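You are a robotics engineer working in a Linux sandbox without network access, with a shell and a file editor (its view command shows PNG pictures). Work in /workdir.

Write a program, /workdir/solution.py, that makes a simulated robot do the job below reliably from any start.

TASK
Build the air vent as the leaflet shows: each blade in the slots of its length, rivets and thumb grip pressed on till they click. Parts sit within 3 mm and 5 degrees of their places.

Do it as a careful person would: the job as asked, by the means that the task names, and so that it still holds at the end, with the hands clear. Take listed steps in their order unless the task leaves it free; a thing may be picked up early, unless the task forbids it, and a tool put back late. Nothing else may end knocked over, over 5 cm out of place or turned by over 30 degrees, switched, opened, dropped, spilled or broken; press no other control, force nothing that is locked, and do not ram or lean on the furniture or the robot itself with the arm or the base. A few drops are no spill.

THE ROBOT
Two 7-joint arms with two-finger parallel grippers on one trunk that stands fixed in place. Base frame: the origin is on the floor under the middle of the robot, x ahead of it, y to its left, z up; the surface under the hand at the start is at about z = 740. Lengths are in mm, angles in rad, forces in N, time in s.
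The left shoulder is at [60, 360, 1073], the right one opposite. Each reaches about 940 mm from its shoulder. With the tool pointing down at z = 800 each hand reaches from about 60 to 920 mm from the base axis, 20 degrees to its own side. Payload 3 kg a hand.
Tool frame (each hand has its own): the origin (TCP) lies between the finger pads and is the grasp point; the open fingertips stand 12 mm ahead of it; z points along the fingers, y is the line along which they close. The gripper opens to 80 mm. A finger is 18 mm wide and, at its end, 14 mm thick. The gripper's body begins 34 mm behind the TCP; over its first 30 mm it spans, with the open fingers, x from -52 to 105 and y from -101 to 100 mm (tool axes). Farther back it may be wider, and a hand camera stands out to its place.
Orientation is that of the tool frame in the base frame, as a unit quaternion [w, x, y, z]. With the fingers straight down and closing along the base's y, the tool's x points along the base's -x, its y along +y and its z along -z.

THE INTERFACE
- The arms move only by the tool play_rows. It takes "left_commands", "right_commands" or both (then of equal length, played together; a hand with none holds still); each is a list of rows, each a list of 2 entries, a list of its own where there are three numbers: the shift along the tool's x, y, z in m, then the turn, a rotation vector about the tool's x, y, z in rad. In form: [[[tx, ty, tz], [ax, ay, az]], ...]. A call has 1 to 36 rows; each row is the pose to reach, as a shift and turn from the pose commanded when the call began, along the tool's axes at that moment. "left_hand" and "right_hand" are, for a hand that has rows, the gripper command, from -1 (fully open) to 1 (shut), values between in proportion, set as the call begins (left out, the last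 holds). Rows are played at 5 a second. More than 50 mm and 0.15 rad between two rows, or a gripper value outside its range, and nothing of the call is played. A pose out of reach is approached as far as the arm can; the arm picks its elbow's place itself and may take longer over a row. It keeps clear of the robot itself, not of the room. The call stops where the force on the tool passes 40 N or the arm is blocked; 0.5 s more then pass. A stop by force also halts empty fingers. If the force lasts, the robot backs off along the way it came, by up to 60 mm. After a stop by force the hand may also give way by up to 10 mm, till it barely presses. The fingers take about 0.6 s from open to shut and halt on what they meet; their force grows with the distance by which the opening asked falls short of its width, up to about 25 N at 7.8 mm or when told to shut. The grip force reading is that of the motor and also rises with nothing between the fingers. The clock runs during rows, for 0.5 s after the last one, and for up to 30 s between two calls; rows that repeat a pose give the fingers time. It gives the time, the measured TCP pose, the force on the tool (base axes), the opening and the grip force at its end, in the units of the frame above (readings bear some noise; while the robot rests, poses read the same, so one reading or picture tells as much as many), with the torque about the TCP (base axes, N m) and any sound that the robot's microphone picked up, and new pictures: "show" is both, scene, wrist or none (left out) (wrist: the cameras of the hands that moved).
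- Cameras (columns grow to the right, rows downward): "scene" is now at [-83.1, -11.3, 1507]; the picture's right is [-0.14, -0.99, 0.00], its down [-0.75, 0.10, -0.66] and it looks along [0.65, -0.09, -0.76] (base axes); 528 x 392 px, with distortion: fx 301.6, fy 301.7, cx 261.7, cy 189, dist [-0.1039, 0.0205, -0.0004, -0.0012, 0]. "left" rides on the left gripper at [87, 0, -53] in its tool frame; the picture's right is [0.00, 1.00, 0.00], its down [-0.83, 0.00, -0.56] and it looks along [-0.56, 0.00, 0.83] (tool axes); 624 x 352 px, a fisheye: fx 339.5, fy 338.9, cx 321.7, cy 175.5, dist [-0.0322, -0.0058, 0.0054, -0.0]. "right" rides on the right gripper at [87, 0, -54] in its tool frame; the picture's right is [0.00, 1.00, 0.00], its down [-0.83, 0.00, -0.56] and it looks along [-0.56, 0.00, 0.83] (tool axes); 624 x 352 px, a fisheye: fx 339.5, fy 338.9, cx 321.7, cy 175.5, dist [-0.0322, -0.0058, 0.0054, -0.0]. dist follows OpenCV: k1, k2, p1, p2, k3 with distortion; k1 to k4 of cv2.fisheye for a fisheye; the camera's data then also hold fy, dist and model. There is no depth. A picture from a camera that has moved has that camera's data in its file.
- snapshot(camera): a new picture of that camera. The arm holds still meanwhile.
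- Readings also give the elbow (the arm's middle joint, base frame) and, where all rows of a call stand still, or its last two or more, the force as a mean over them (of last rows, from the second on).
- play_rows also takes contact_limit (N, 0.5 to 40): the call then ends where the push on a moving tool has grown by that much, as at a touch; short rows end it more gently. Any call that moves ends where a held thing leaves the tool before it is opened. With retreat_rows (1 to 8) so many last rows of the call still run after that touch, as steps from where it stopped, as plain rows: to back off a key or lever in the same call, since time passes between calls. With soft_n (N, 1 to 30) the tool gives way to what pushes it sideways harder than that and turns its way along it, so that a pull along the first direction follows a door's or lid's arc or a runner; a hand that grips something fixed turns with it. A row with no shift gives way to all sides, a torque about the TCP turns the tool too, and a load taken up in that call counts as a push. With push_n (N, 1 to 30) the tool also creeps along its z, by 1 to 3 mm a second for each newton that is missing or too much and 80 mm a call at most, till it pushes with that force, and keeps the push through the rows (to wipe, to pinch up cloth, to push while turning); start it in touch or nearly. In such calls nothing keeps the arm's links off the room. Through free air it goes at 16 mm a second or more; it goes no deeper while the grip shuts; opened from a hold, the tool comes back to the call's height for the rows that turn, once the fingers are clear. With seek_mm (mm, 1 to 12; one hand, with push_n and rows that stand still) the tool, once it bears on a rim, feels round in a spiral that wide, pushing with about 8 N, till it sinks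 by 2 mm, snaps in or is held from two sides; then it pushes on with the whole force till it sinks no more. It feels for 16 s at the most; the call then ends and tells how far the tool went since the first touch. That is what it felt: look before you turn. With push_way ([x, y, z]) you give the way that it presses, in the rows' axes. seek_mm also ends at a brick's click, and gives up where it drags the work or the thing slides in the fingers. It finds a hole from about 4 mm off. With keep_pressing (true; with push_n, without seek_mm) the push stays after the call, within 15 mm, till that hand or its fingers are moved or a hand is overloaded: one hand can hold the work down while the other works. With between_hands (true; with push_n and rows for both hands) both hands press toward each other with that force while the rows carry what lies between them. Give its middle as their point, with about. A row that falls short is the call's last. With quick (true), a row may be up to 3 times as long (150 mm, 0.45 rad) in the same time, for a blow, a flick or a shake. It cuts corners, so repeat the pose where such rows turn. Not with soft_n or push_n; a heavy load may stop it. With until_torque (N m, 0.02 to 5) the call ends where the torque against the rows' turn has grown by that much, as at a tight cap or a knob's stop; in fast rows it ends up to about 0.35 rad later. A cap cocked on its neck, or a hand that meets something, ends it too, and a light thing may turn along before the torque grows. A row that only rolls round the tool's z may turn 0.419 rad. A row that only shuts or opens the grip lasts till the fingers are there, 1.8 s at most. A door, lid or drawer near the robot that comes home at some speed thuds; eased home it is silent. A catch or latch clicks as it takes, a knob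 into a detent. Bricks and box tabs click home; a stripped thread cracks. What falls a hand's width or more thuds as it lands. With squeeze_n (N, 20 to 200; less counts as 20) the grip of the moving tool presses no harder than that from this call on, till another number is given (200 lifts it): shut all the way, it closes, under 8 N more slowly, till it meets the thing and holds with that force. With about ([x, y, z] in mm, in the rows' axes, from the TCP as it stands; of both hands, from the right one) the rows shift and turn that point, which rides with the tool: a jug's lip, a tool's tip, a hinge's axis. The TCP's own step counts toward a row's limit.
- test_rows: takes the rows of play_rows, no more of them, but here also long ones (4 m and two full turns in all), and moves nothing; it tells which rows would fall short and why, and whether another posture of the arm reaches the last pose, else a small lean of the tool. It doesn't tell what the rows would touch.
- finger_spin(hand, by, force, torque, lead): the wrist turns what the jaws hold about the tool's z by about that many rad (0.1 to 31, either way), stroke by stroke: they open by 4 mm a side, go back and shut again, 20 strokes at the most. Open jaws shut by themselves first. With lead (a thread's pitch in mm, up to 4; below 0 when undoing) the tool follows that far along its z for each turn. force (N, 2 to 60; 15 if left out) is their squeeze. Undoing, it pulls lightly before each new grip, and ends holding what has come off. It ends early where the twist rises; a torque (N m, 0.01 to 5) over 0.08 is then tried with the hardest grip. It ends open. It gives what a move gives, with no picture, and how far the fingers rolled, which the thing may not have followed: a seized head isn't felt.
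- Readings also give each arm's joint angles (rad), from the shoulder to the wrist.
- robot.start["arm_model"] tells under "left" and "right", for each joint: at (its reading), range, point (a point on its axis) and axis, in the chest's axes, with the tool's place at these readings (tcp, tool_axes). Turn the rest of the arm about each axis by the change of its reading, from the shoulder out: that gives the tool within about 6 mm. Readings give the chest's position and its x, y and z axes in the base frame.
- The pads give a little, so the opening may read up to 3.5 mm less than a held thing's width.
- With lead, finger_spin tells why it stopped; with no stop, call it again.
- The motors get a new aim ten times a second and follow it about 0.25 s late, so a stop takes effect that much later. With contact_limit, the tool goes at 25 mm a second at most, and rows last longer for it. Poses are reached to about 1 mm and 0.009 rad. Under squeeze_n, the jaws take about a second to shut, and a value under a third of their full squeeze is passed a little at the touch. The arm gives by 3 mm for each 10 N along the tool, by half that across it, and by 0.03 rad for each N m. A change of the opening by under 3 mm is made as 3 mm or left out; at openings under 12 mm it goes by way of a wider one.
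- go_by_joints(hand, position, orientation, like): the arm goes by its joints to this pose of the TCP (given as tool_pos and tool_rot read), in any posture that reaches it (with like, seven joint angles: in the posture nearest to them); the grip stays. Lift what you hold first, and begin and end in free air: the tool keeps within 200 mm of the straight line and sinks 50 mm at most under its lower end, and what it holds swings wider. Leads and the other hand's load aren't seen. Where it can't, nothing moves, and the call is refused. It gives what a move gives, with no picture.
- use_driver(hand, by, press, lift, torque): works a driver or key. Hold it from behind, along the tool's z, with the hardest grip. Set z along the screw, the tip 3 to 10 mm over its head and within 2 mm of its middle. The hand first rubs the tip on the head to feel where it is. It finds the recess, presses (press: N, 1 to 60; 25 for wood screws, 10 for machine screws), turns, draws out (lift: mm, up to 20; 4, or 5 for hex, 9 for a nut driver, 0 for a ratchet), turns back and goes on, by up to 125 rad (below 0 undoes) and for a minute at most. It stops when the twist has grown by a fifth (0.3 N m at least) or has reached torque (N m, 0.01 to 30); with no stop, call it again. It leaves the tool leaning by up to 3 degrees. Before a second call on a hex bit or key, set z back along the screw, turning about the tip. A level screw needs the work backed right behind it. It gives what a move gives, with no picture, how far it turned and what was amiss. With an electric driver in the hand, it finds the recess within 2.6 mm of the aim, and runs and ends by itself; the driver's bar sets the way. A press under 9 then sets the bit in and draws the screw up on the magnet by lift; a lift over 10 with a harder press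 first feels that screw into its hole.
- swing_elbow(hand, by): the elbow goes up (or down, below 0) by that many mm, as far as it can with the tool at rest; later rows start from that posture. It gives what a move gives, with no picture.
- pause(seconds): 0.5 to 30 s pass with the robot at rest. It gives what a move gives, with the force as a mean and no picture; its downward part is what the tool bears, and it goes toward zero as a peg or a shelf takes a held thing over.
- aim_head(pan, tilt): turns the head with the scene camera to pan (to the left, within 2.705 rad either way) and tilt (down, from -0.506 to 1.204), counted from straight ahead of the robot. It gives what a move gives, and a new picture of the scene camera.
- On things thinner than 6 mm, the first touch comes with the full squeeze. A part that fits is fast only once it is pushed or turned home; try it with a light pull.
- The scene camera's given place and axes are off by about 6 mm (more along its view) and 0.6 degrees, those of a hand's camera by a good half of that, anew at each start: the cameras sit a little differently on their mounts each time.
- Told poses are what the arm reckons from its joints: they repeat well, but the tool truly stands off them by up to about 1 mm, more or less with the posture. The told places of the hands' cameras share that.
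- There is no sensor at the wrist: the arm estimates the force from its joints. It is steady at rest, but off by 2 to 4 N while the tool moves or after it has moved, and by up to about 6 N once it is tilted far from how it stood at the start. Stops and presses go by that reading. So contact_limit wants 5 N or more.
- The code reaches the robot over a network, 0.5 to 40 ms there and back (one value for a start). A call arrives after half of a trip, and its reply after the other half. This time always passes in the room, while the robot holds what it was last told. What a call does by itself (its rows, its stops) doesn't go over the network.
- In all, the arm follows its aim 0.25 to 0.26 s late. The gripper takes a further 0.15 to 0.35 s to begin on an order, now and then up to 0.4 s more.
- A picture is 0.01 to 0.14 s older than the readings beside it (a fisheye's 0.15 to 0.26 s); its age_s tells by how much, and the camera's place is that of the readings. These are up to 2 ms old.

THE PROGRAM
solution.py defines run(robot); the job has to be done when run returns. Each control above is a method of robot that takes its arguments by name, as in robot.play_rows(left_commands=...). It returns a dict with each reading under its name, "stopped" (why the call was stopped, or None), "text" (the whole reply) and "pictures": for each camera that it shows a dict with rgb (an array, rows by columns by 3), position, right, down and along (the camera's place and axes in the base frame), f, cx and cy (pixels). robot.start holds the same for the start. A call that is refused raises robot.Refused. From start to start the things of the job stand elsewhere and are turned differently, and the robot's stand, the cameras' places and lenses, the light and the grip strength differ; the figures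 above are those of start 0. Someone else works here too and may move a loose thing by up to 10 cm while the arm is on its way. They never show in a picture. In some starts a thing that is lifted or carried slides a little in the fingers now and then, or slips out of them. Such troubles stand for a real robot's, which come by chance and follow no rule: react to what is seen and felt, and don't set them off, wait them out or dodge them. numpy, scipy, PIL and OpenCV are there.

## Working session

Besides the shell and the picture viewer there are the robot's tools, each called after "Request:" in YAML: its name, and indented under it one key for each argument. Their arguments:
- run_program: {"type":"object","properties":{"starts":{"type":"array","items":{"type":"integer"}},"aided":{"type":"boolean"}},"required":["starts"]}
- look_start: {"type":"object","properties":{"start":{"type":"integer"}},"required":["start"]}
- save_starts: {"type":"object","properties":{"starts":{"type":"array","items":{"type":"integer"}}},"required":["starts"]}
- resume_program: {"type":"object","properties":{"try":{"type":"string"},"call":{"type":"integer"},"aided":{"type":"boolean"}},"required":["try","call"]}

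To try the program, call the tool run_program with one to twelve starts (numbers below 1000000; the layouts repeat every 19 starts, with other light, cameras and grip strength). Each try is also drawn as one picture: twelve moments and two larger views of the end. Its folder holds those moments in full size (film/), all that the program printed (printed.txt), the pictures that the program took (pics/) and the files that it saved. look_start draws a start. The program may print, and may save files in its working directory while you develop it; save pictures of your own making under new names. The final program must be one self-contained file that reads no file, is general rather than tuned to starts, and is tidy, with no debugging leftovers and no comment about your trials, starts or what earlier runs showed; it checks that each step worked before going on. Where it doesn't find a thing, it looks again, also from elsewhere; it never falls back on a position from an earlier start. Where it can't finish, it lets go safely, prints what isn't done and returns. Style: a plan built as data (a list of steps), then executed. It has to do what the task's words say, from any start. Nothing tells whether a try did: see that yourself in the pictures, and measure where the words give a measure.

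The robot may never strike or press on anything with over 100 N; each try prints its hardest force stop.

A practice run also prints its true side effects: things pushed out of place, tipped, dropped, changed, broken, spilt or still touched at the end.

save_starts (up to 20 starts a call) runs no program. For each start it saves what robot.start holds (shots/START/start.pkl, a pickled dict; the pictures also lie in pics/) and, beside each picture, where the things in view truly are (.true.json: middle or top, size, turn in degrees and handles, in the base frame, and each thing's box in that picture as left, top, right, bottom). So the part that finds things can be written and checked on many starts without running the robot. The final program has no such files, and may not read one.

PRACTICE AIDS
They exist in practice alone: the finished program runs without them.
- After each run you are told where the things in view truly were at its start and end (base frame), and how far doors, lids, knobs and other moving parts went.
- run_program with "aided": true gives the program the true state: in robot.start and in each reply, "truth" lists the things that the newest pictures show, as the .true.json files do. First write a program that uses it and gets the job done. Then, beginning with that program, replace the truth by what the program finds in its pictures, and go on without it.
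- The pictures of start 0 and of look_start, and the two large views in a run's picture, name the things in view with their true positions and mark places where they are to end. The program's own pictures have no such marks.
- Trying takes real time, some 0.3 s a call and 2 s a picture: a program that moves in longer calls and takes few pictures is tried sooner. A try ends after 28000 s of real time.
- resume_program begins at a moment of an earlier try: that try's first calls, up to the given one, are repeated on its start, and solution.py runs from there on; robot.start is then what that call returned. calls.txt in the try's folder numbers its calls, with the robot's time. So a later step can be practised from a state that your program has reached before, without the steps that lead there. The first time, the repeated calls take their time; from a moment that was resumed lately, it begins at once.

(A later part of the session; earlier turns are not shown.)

View /workdir/pics/a.png

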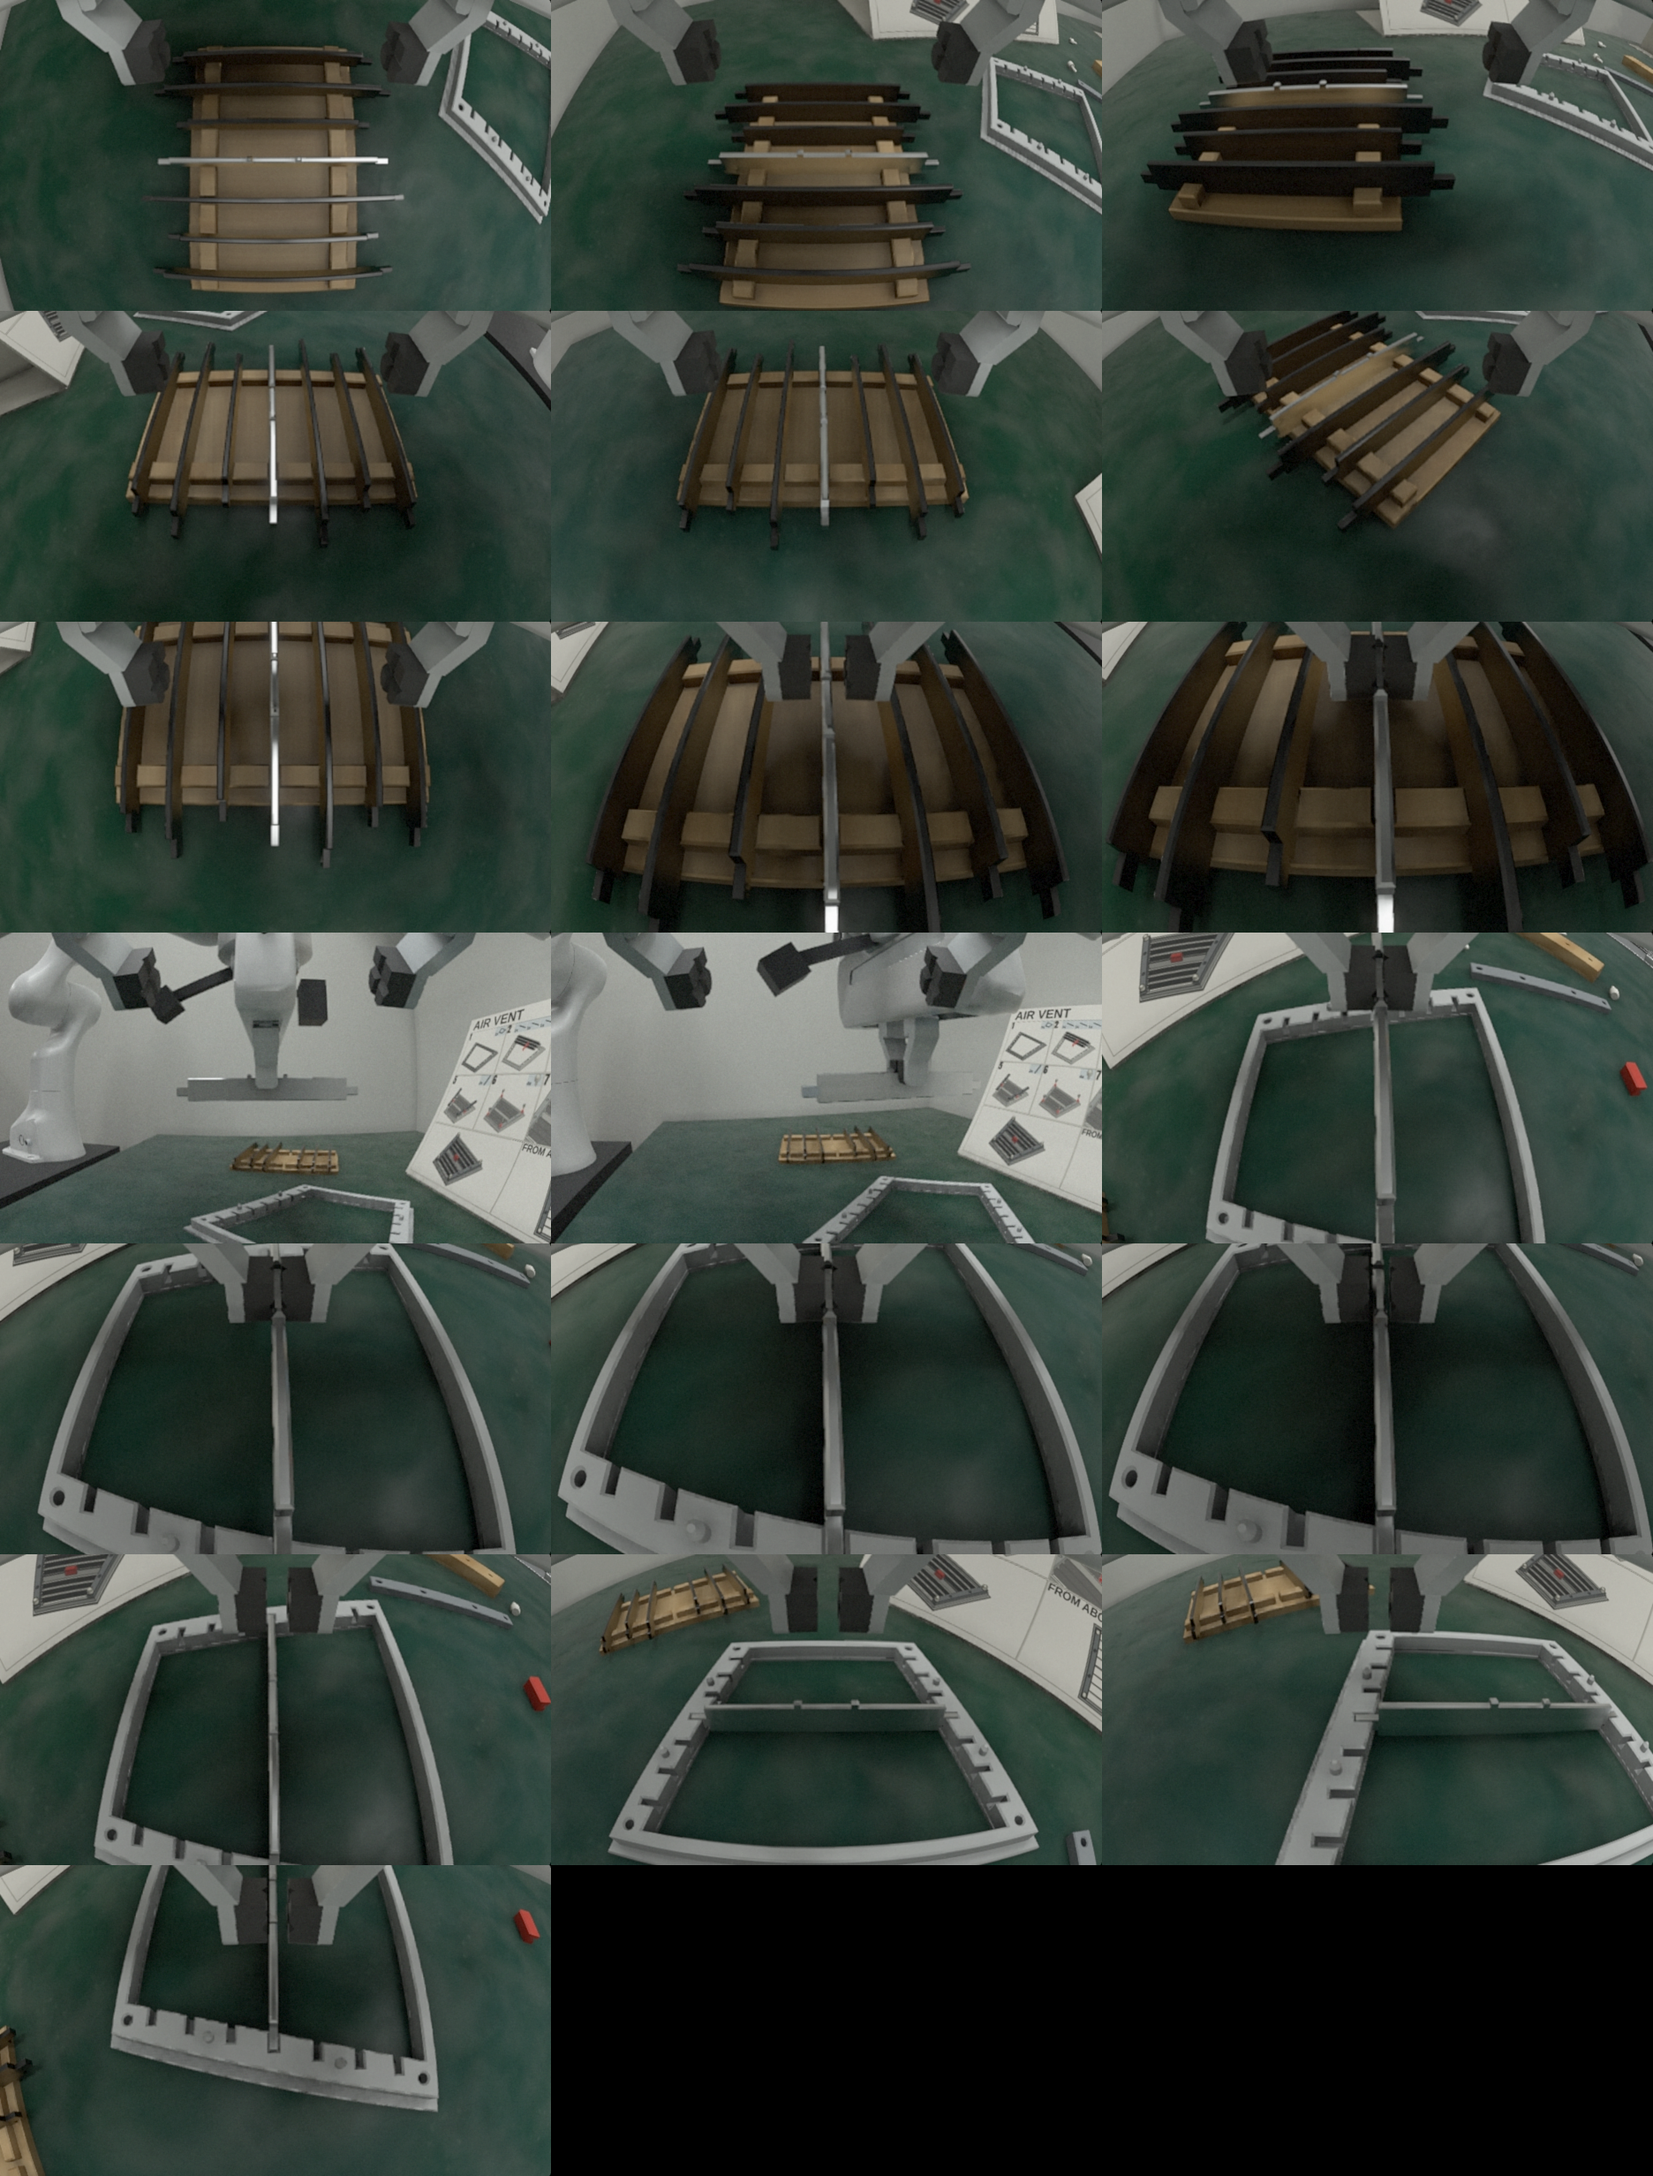

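```bash
cd /workdir; ls; ls dev dev/src; wc -l dev/src/*; cat dev/build.sh; cat dev/src/00* 2>/dev/null; cat dev/src/10_geometry.py dev/src/20_arm.py
```

```text
__pycache__
dev
dump.py
pics
runs
shots
solution.py
start0
dev:
base.py
build.sh
c1.py
c2.py
c3.py
c4.py
c5.py
c6.py
c7.py
c8.py
cal0.pkl
dv.py
e1.py
e2.py
e3.py
layouts.pkl
lib.py
rec.py
sheet.py
src
t1.py
t2.py
t3.py
t4.py
t5.py
t6.py
t7.py
t8.py
t9.py
vis.py

dev/src:
10_geometry.py
20_arm.py
30_shapes.py
35_kinds.py
40_sight.py
50_hand.py
60_bench.py
  164 dev/src/10_geometry.py
  116 dev/src/20_arm.py
   94 dev/src/30_shapes.py
  132 dev/src/35_kinds.py
  277 dev/src/40_sight.py
  111 dev/src/50_hand.py
  254 dev/src/60_bench.py
 1148 total
#!/bin/bash
# usage: build.sh [experiment file]
cd /workdir
if [ -n "$1" ]; then cat dev/src/*.py dev/rec.py "$1" > solution.py; else cat dev/src/*.py > solution.py; fi
cat dev/src/*.py > dev/lib.py
python3 -m py_compile solution.py && wc -l solution.py
"""Builds the air vent: seven blades, two keeper rails, four push rivets and the thumb grip.

Lengths are in mm, angles in rad; a pose is a 4 x 4 matrix in the base frame.
"""
import functools
import heapq
import itertools
from dataclasses import dataclass, field

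import cv2
import numpy as np
from scipy import ndimage
from scipy.optimize import linear_sum_assignment
from scipy.spatial import ConvexHull
from scipy.spatial.transform import Rotation

X, Y, Z = np.eye(3)
TABLE = 740.0


class Trouble(Exception):
    """A step did not work out; it may be tried again."""


# ---------------------------------------------------------------- poses

def pose(place=(0, 0, 0), axes=None):
    out = np.eye(4)
    out[:3, 3] = place
    if axes is not None:
        out[:3, :3] = axes
    return out


def shift(x=0.0, y=0.0, z=0.0):
    return pose((x, y, z))


def turn(axis, angle=1.0):
    return pose(axes=Rotation.from_rotvec(np.asarray(axis, float) * angle).as_matrix())


def flat(x, y, z, yaw):
    return shift(x, y, z) @ turn(Z, yaw)


def inverse(t):
    return pose(-t[:3, :3].T @ t[:3, 3], t[:3, :3].T)


def carry(t, points):
    return np.asarray(points, float) @ t[:3, :3].T + t[:3, 3]


def nudge(step):
    """The pose for a shift and a rotation vector."""
    return pose(step[:3], Rotation.from_rotvec(step[3:6]).as_matrix())


def step_between(a, b):
    """Shift and rotation vector from a to b, in a's axes."""
    d = inverse(a) @ b
    return np.r_[d[:3, 3], Rotation.from_matrix(d[:3, :3]).as_rotvec()]


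def apart(a, b):
    """Distance and angle between two poses."""
    step = step_between(a, b)
    return np.linalg.norm(step[:3]), np.linalg.norm(step[3:])


def between(a, b, stride, swing):
    """Poses along the straight way from a to b, b included."""
    step = step_between(a, b)
    count = int(max(1, np.ceil(np.linalg.norm(step[:3]) / stride), np.ceil(np.linalg.norm(step[3:]) / swing)))
    return [a @ nudge(step * (k + 1) / count) for k in range(count)]


def lifted(t, height):
    return shift(z=height) @ t


def heading(vector):
    return float(np.arctan2(vector[1], vector[0]))


def unit(vector):
    return vector / (np.linalg.norm(vector, axis=-1, keepdims=True) + 1e-12)


def squared_up(axes):
    u, _, vt = np.linalg.svd(axes)
    return u @ vt


# ---------------------------------------------------------------- clearance

class Blocks:
    """Rounded boxes: poses (..., n, 4, 4), half sizes (n, 3) and radii (n)."""

    def __init__(self, poses, halves, radii):
        self.poses, self.halves, self.radii = poses, halves, radii

    @staticmethod
    def of(*boxes):
        """Each box is (low corner, high corner) or (low corner, high corner, radius)."""
        low, high = (np.array([box[k] for box in boxes], float) for k in (0, 1))
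        radii = np.array([box[2] if len(box) > 2 else 0.0 for box in boxes])
        return Blocks(np.array([pose(p) for p in (low + high) / 2]), np.abs(high - low) / 2, radii)

    @staticmethod
    def join(groups):
        lead = np.broadcast_shapes(*(g.poses.shape[:-3] for g in groups))
        poses = [np.broadcast_to(g.poses, lead + g.poses.shape[-3:]) for g in groups]
        return Blocks(np.concatenate(poses, axis=-3), np.vstack([g.halves for g in groups]),
                      np.concatenate([g.radii for g in groups]))

    def at(self, t):
        return Blocks(np.asarray(t)[..., None, :, :] @ self.poses, self.halves, self.radii)

    def grown(self, margin):
        return Blocks(self.poses, self.halves, self.radii + margin)

    def corners(self):
        signs = np.array(list(itertools.product((-1, 1), repeat=3)))
        return np.array([carry(t, signs * (half + radius)) for t, half, radius in zip(self.poses, self.halves, self.radii)])

    def gap(self, other, limit=30.0):
        """The least distance to the other blocks (below 0: they overlap), told up to limit."""
        lead = np.broadcast_shapes(self.poses.shape[:-3], other.poses.shape[:-3])
        a, b = (np.broadcast_to(g.poses, lead + g.poses.shape[-3:]).reshape(-1, len(g.radii), 4, 4)
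                for g in (self, other))
        offset = b[:, None, :, :3, 3] - a[:, :, None, :3, 3]
        inside = np.abs(np.einsum('nijk,njkl->nijl', offset, b[..., :3, :3])) - other.halves
        rough = (np.linalg.norm(np.maximum(inside, 0), axis=-1) - other.radii
                 - (np.linalg.norm(self.halves, axis=1) + self.radii)[:, None])
        n, i, j = np.nonzero(rough < limit)
        axes_a, axes_b, offset = a[n, i, :3, :3].swapaxes(1, 2), b[n, j, :3, :3].swapaxes(1, 2), offset[n, i, j]
        crossed = np.cross(axes_a[:, :, None], axes_b[:, None, :]).reshape(-1, 9, 3)
        ways = unit(np.concatenate([axes_a, axes_b, crossed, offset[:, None]], axis=1))
        spread = (np.abs(ways @ axes_a.swapaxes(1, 2)) @ self.halves[i, :, None]
                  + np.abs(ways @ axes_b.swapaxes(1, 2)) @ other.halves[j, :, None])
        gaps = (np.abs(ways @ offset[..., None]) - spread)[..., 0]
        gaps[np.linalg.norm(ways, axis=-1) < 0.5] = -np.inf
        least = np.full(len(a), float(limit))
        np.minimum.at(least, n, gaps.max(axis=1) - self.radii[i] - other.radii[j])
        return least.reshape(lead)

    def hide(self, eye, points, slack=0.3):
        """Which points lie behind these blocks as seen from the place eye."""
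        axes, offsets = self.poses[:, :3, :3], eye - self.poses[:, :3, 3]
        halves = self.halves + self.radii[:, None]
        rays = unit(points - eye)
        nearest = -rays @ offsets.T
        n, m = np.nonzero((offsets ** 2).sum(axis=1) - np.maximum(nearest, 0) ** 2 < (halves ** 2).sum(axis=1))
        start = np.einsum('mk,mkl->ml', offsets, axes)[m]
        way = np.einsum('nk,nkl->nl', rays[n], axes[m]) + 1e-12
        first, second = (-halves[m] - start) / way, (halves[m] - start) / way
        enter, leave = np.minimum(first, second).max(axis=1), np.maximum(first, second).min(axis=1)
        hidden = np.zeros(len(points), bool)
        hidden[n[(enter < leave) & (leave > 0) & (enter < np.linalg.norm(points[n] - eye, axis=1) - slack)]] = True
        return hidden


# ---------------------------------------------------------------- the arms

FINGERTIP = 12.0
POINTING_DOWN = turn(Y, np.pi)
CAMERA_MOUNT = pose((86.6, 0, -53.4), squared_up(np.array([[0, -.8264, -.563], [1, 0, 0], [0, -.563, .8264]])))
HAND_BODY = Blocks.join([
    Blocks.of(((-16, -95, -60), (16, 95, -40), 6), ((-20, -92, -92), (20, 92, -60), 11),
              ((-53, -20, -86), (-25, 20, -46)), ((0, 0, -175), (0, 0, -140), 48),
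              ((20, -8, -102), (80, 8, -70))),
    Blocks.of(((-15, -15, -28), (15, 15, 1))).at(CAMERA_MOUNT)])
EASY_POSTURE = np.array([0.0, 0.0, 0.25, 2.0, 0.0, 0.9, -0.8])
POSTURE_WEIGHTS = np.array([0.15, 0.15, 1.0, 0.1, 0.25, 0.1, 0.05])


def finger_blocks(opening):
    half = opening / 2
    return Blocks.of(*[box for s in (-1, 1) for box in (
        ((-9, s * half, -5), (9, s * (half + 14), FINGERTIP)),
        ((-10, s * (half + 8), -13), (10, s * (half + 20), -5)),
        ((-10.5, s * (half + 8), -36), (10.5, s * (half + 27), -13)))])


def hand_blocks(opening):
    return Blocks.join([finger_blocks(opening), HAND_BODY])


def tool_pose(place, yaw, pitch=0.0):
    """The fingers point down; at yaw 0 the camera looks ahead, and more pitch raises its view."""
    return pose(place) @ turn(Z, yaw) @ turn(Y, -pitch) @ POINTING_DOWN


def viewing_pose(target, distance, yaw, pitch=0.0):
    """The tool pose that has target in the middle of the hand camera's picture."""
    tool = tool_pose((0, 0, 0), yaw, pitch)
    return pose(np.asarray(target, float) - carry(tool @ CAMERA_MOUNT, distance * Z)) @ tool


class Arm:
    """Kinematics of one arm; every method takes many postures or poses at once."""

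    def __init__(self, model, chest):
        self.rest = np.array(model['at'])
        self.low, self.high = np.array(model['range']).T
        self.points = carry(chest, model['point'])
        self.axes = unit(np.array(model['axis']) @ chest[:3, :3].T)
        self.tool = chest @ pose(model['tcp'], squared_up(np.array(model['tool_axes']).T))
        self.shoulder = self.points[0]

    def chain(self, q):
        """Tool poses, and the joints' points and axes, for the postures q (n, 7)."""
        t = np.tile(np.eye(4), (len(q), 1, 1))
        points, axes = np.empty((2, len(q), 7, 3))
        for k, (point, axis) in enumerate(zip(self.points, self.axes)):
            points[:, k] = t[:, :3, :3] @ point + t[:, :3, 3]
            axes[:, k] = t[:, :3, :3] @ axis
            angle = (q[:, k] - self.rest[k])[:, None, None]
            skew = np.cross(np.eye(3), axis)
            joint = np.tile(np.eye(4), (len(q), 1, 1))
            joint[:, :3, :3] += np.sin(angle) * skew + (1 - np.cos(angle)) * (skew @ skew)
            joint[:, :3, 3] = point - joint[:, :3, :3] @ point
            t = t @ joint
        return t @ self.tool, points, axes

    def follow(self, goals, q, ease=0.0, rounds=8):
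        """Postures that reach the goals from q, and which of them do; ease draws them to an easy posture."""
        q = np.array(q, float)
        for k in range(rounds + 1):
            tools, points, axes = self.chain(q)
            error = np.hstack([(goals[:, :3, 3] - tools[:, :3, 3]) / 400, Rotation.from_matrix(
                goals[:, :3, :3] @ tools[:, :3, :3].swapaxes(1, 2)).as_rotvec()])
            if k == rounds:
                break
            jacobian = np.concatenate([np.cross(axes, tools[:, None, :3, 3] - points) / 400, axes], axis=2)
            solver = jacobian @ np.linalg.inv(jacobian.swapaxes(1, 2) @ jacobian + 2e-4 * np.eye(6))
            wish = (EASY_POSTURE - q) * POSTURE_WEIGHTS
            wish += 3 * (np.maximum(self.low + 0.5 - q, 0) - np.maximum(q - self.high + 0.5, 0))
            wish *= ease if k < rounds - 4 else 0.0
            move = wish + (solver @ (error - np.einsum('nk,nkl->nl', wish, jacobian))[..., None])[..., 0]
            move *= np.minimum(1, 0.4 / (np.abs(move).max(axis=1, keepdims=True) + 1e-9))
            q = np.clip(q + move, self.low, self.high)
        return q, np.linalg.norm(error, axis=1) < 0.003

    def solve(self, goals):
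        """Easy postures for the goals, with their room to spare (rad; below 0: out of reach)."""
        goals = np.asarray(goals)
        q = np.tile(EASY_POSTURE, (len(goals), 1))
        q[:, 0] = self.rest[0] + self.axes[0, 2] * (
            np.arctan2(*(goals[:, 1::-1, 3] - self.shoulder[1::-1]).T) - heading(self.tool[:3, 3] - self.shoulder))
        q[:, 2] = 0
        tools, _, axes = self.chain(q)
        twist = Rotation.from_matrix(goals[:, :3, :3] @ tools[:, :3, :3].swapaxes(1, 2)).as_quat()
        roll = 2 * np.arctan2((twist[:, :3] * axes[:, 6]).sum(axis=1), twist[:, 3])
        q[:, 6] = np.clip(q[:, 6] + (roll + np.pi) % (2 * np.pi) - np.pi, self.low[6], self.high[6])
        q, reached = self.follow(goals, q, ease=0.5, rounds=26)
        return q, np.where(reached, self.room(q), -1.0)

    def room(self, q):
        """How far the postures are from a joint's end or a stretched elbow."""
        return np.minimum(np.minimum(q - self.low, self.high - q).min(axis=1), q[:, 3] - 0.55)

    def links(self, q):
        """Blocks round the upper arm, forearm and wrist."""
        _, points, axes = self.chain(q)
        ends = [(points[:, 1], points[:, 3], 75), (points[:, 3], points[:, 5], 70),
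                (points[:, 5] - 55 * axes[:, 5], points[:, 5] + 55 * axes[:, 5], 52)]
        back = unit(points[:, 6] - self.chain(q)[0][:, :3, 3])
        ends.append((points[:, 6] + 70 * back, points[:, 6] + 145 * back, 50))
        poses = np.tile(np.eye(4), (len(q), len(ends), 1, 1))
        for k, (a, b, _) in enumerate(ends):
            along = unit(b - a)
            across = unit(np.cross(along, [0.31, 0.57, 0.76]))
            poses[:, k, :3] = np.stack([along, across, np.cross(along, across), (a + b) / 2], axis=-1)
        halves = np.array([[np.linalg.norm(b[0] - a[0]) / 2, 0, 0] for a, b, _ in ends])
        return Blocks(poses, halves, np.array([radius for _, _, radius in ends], float))
```

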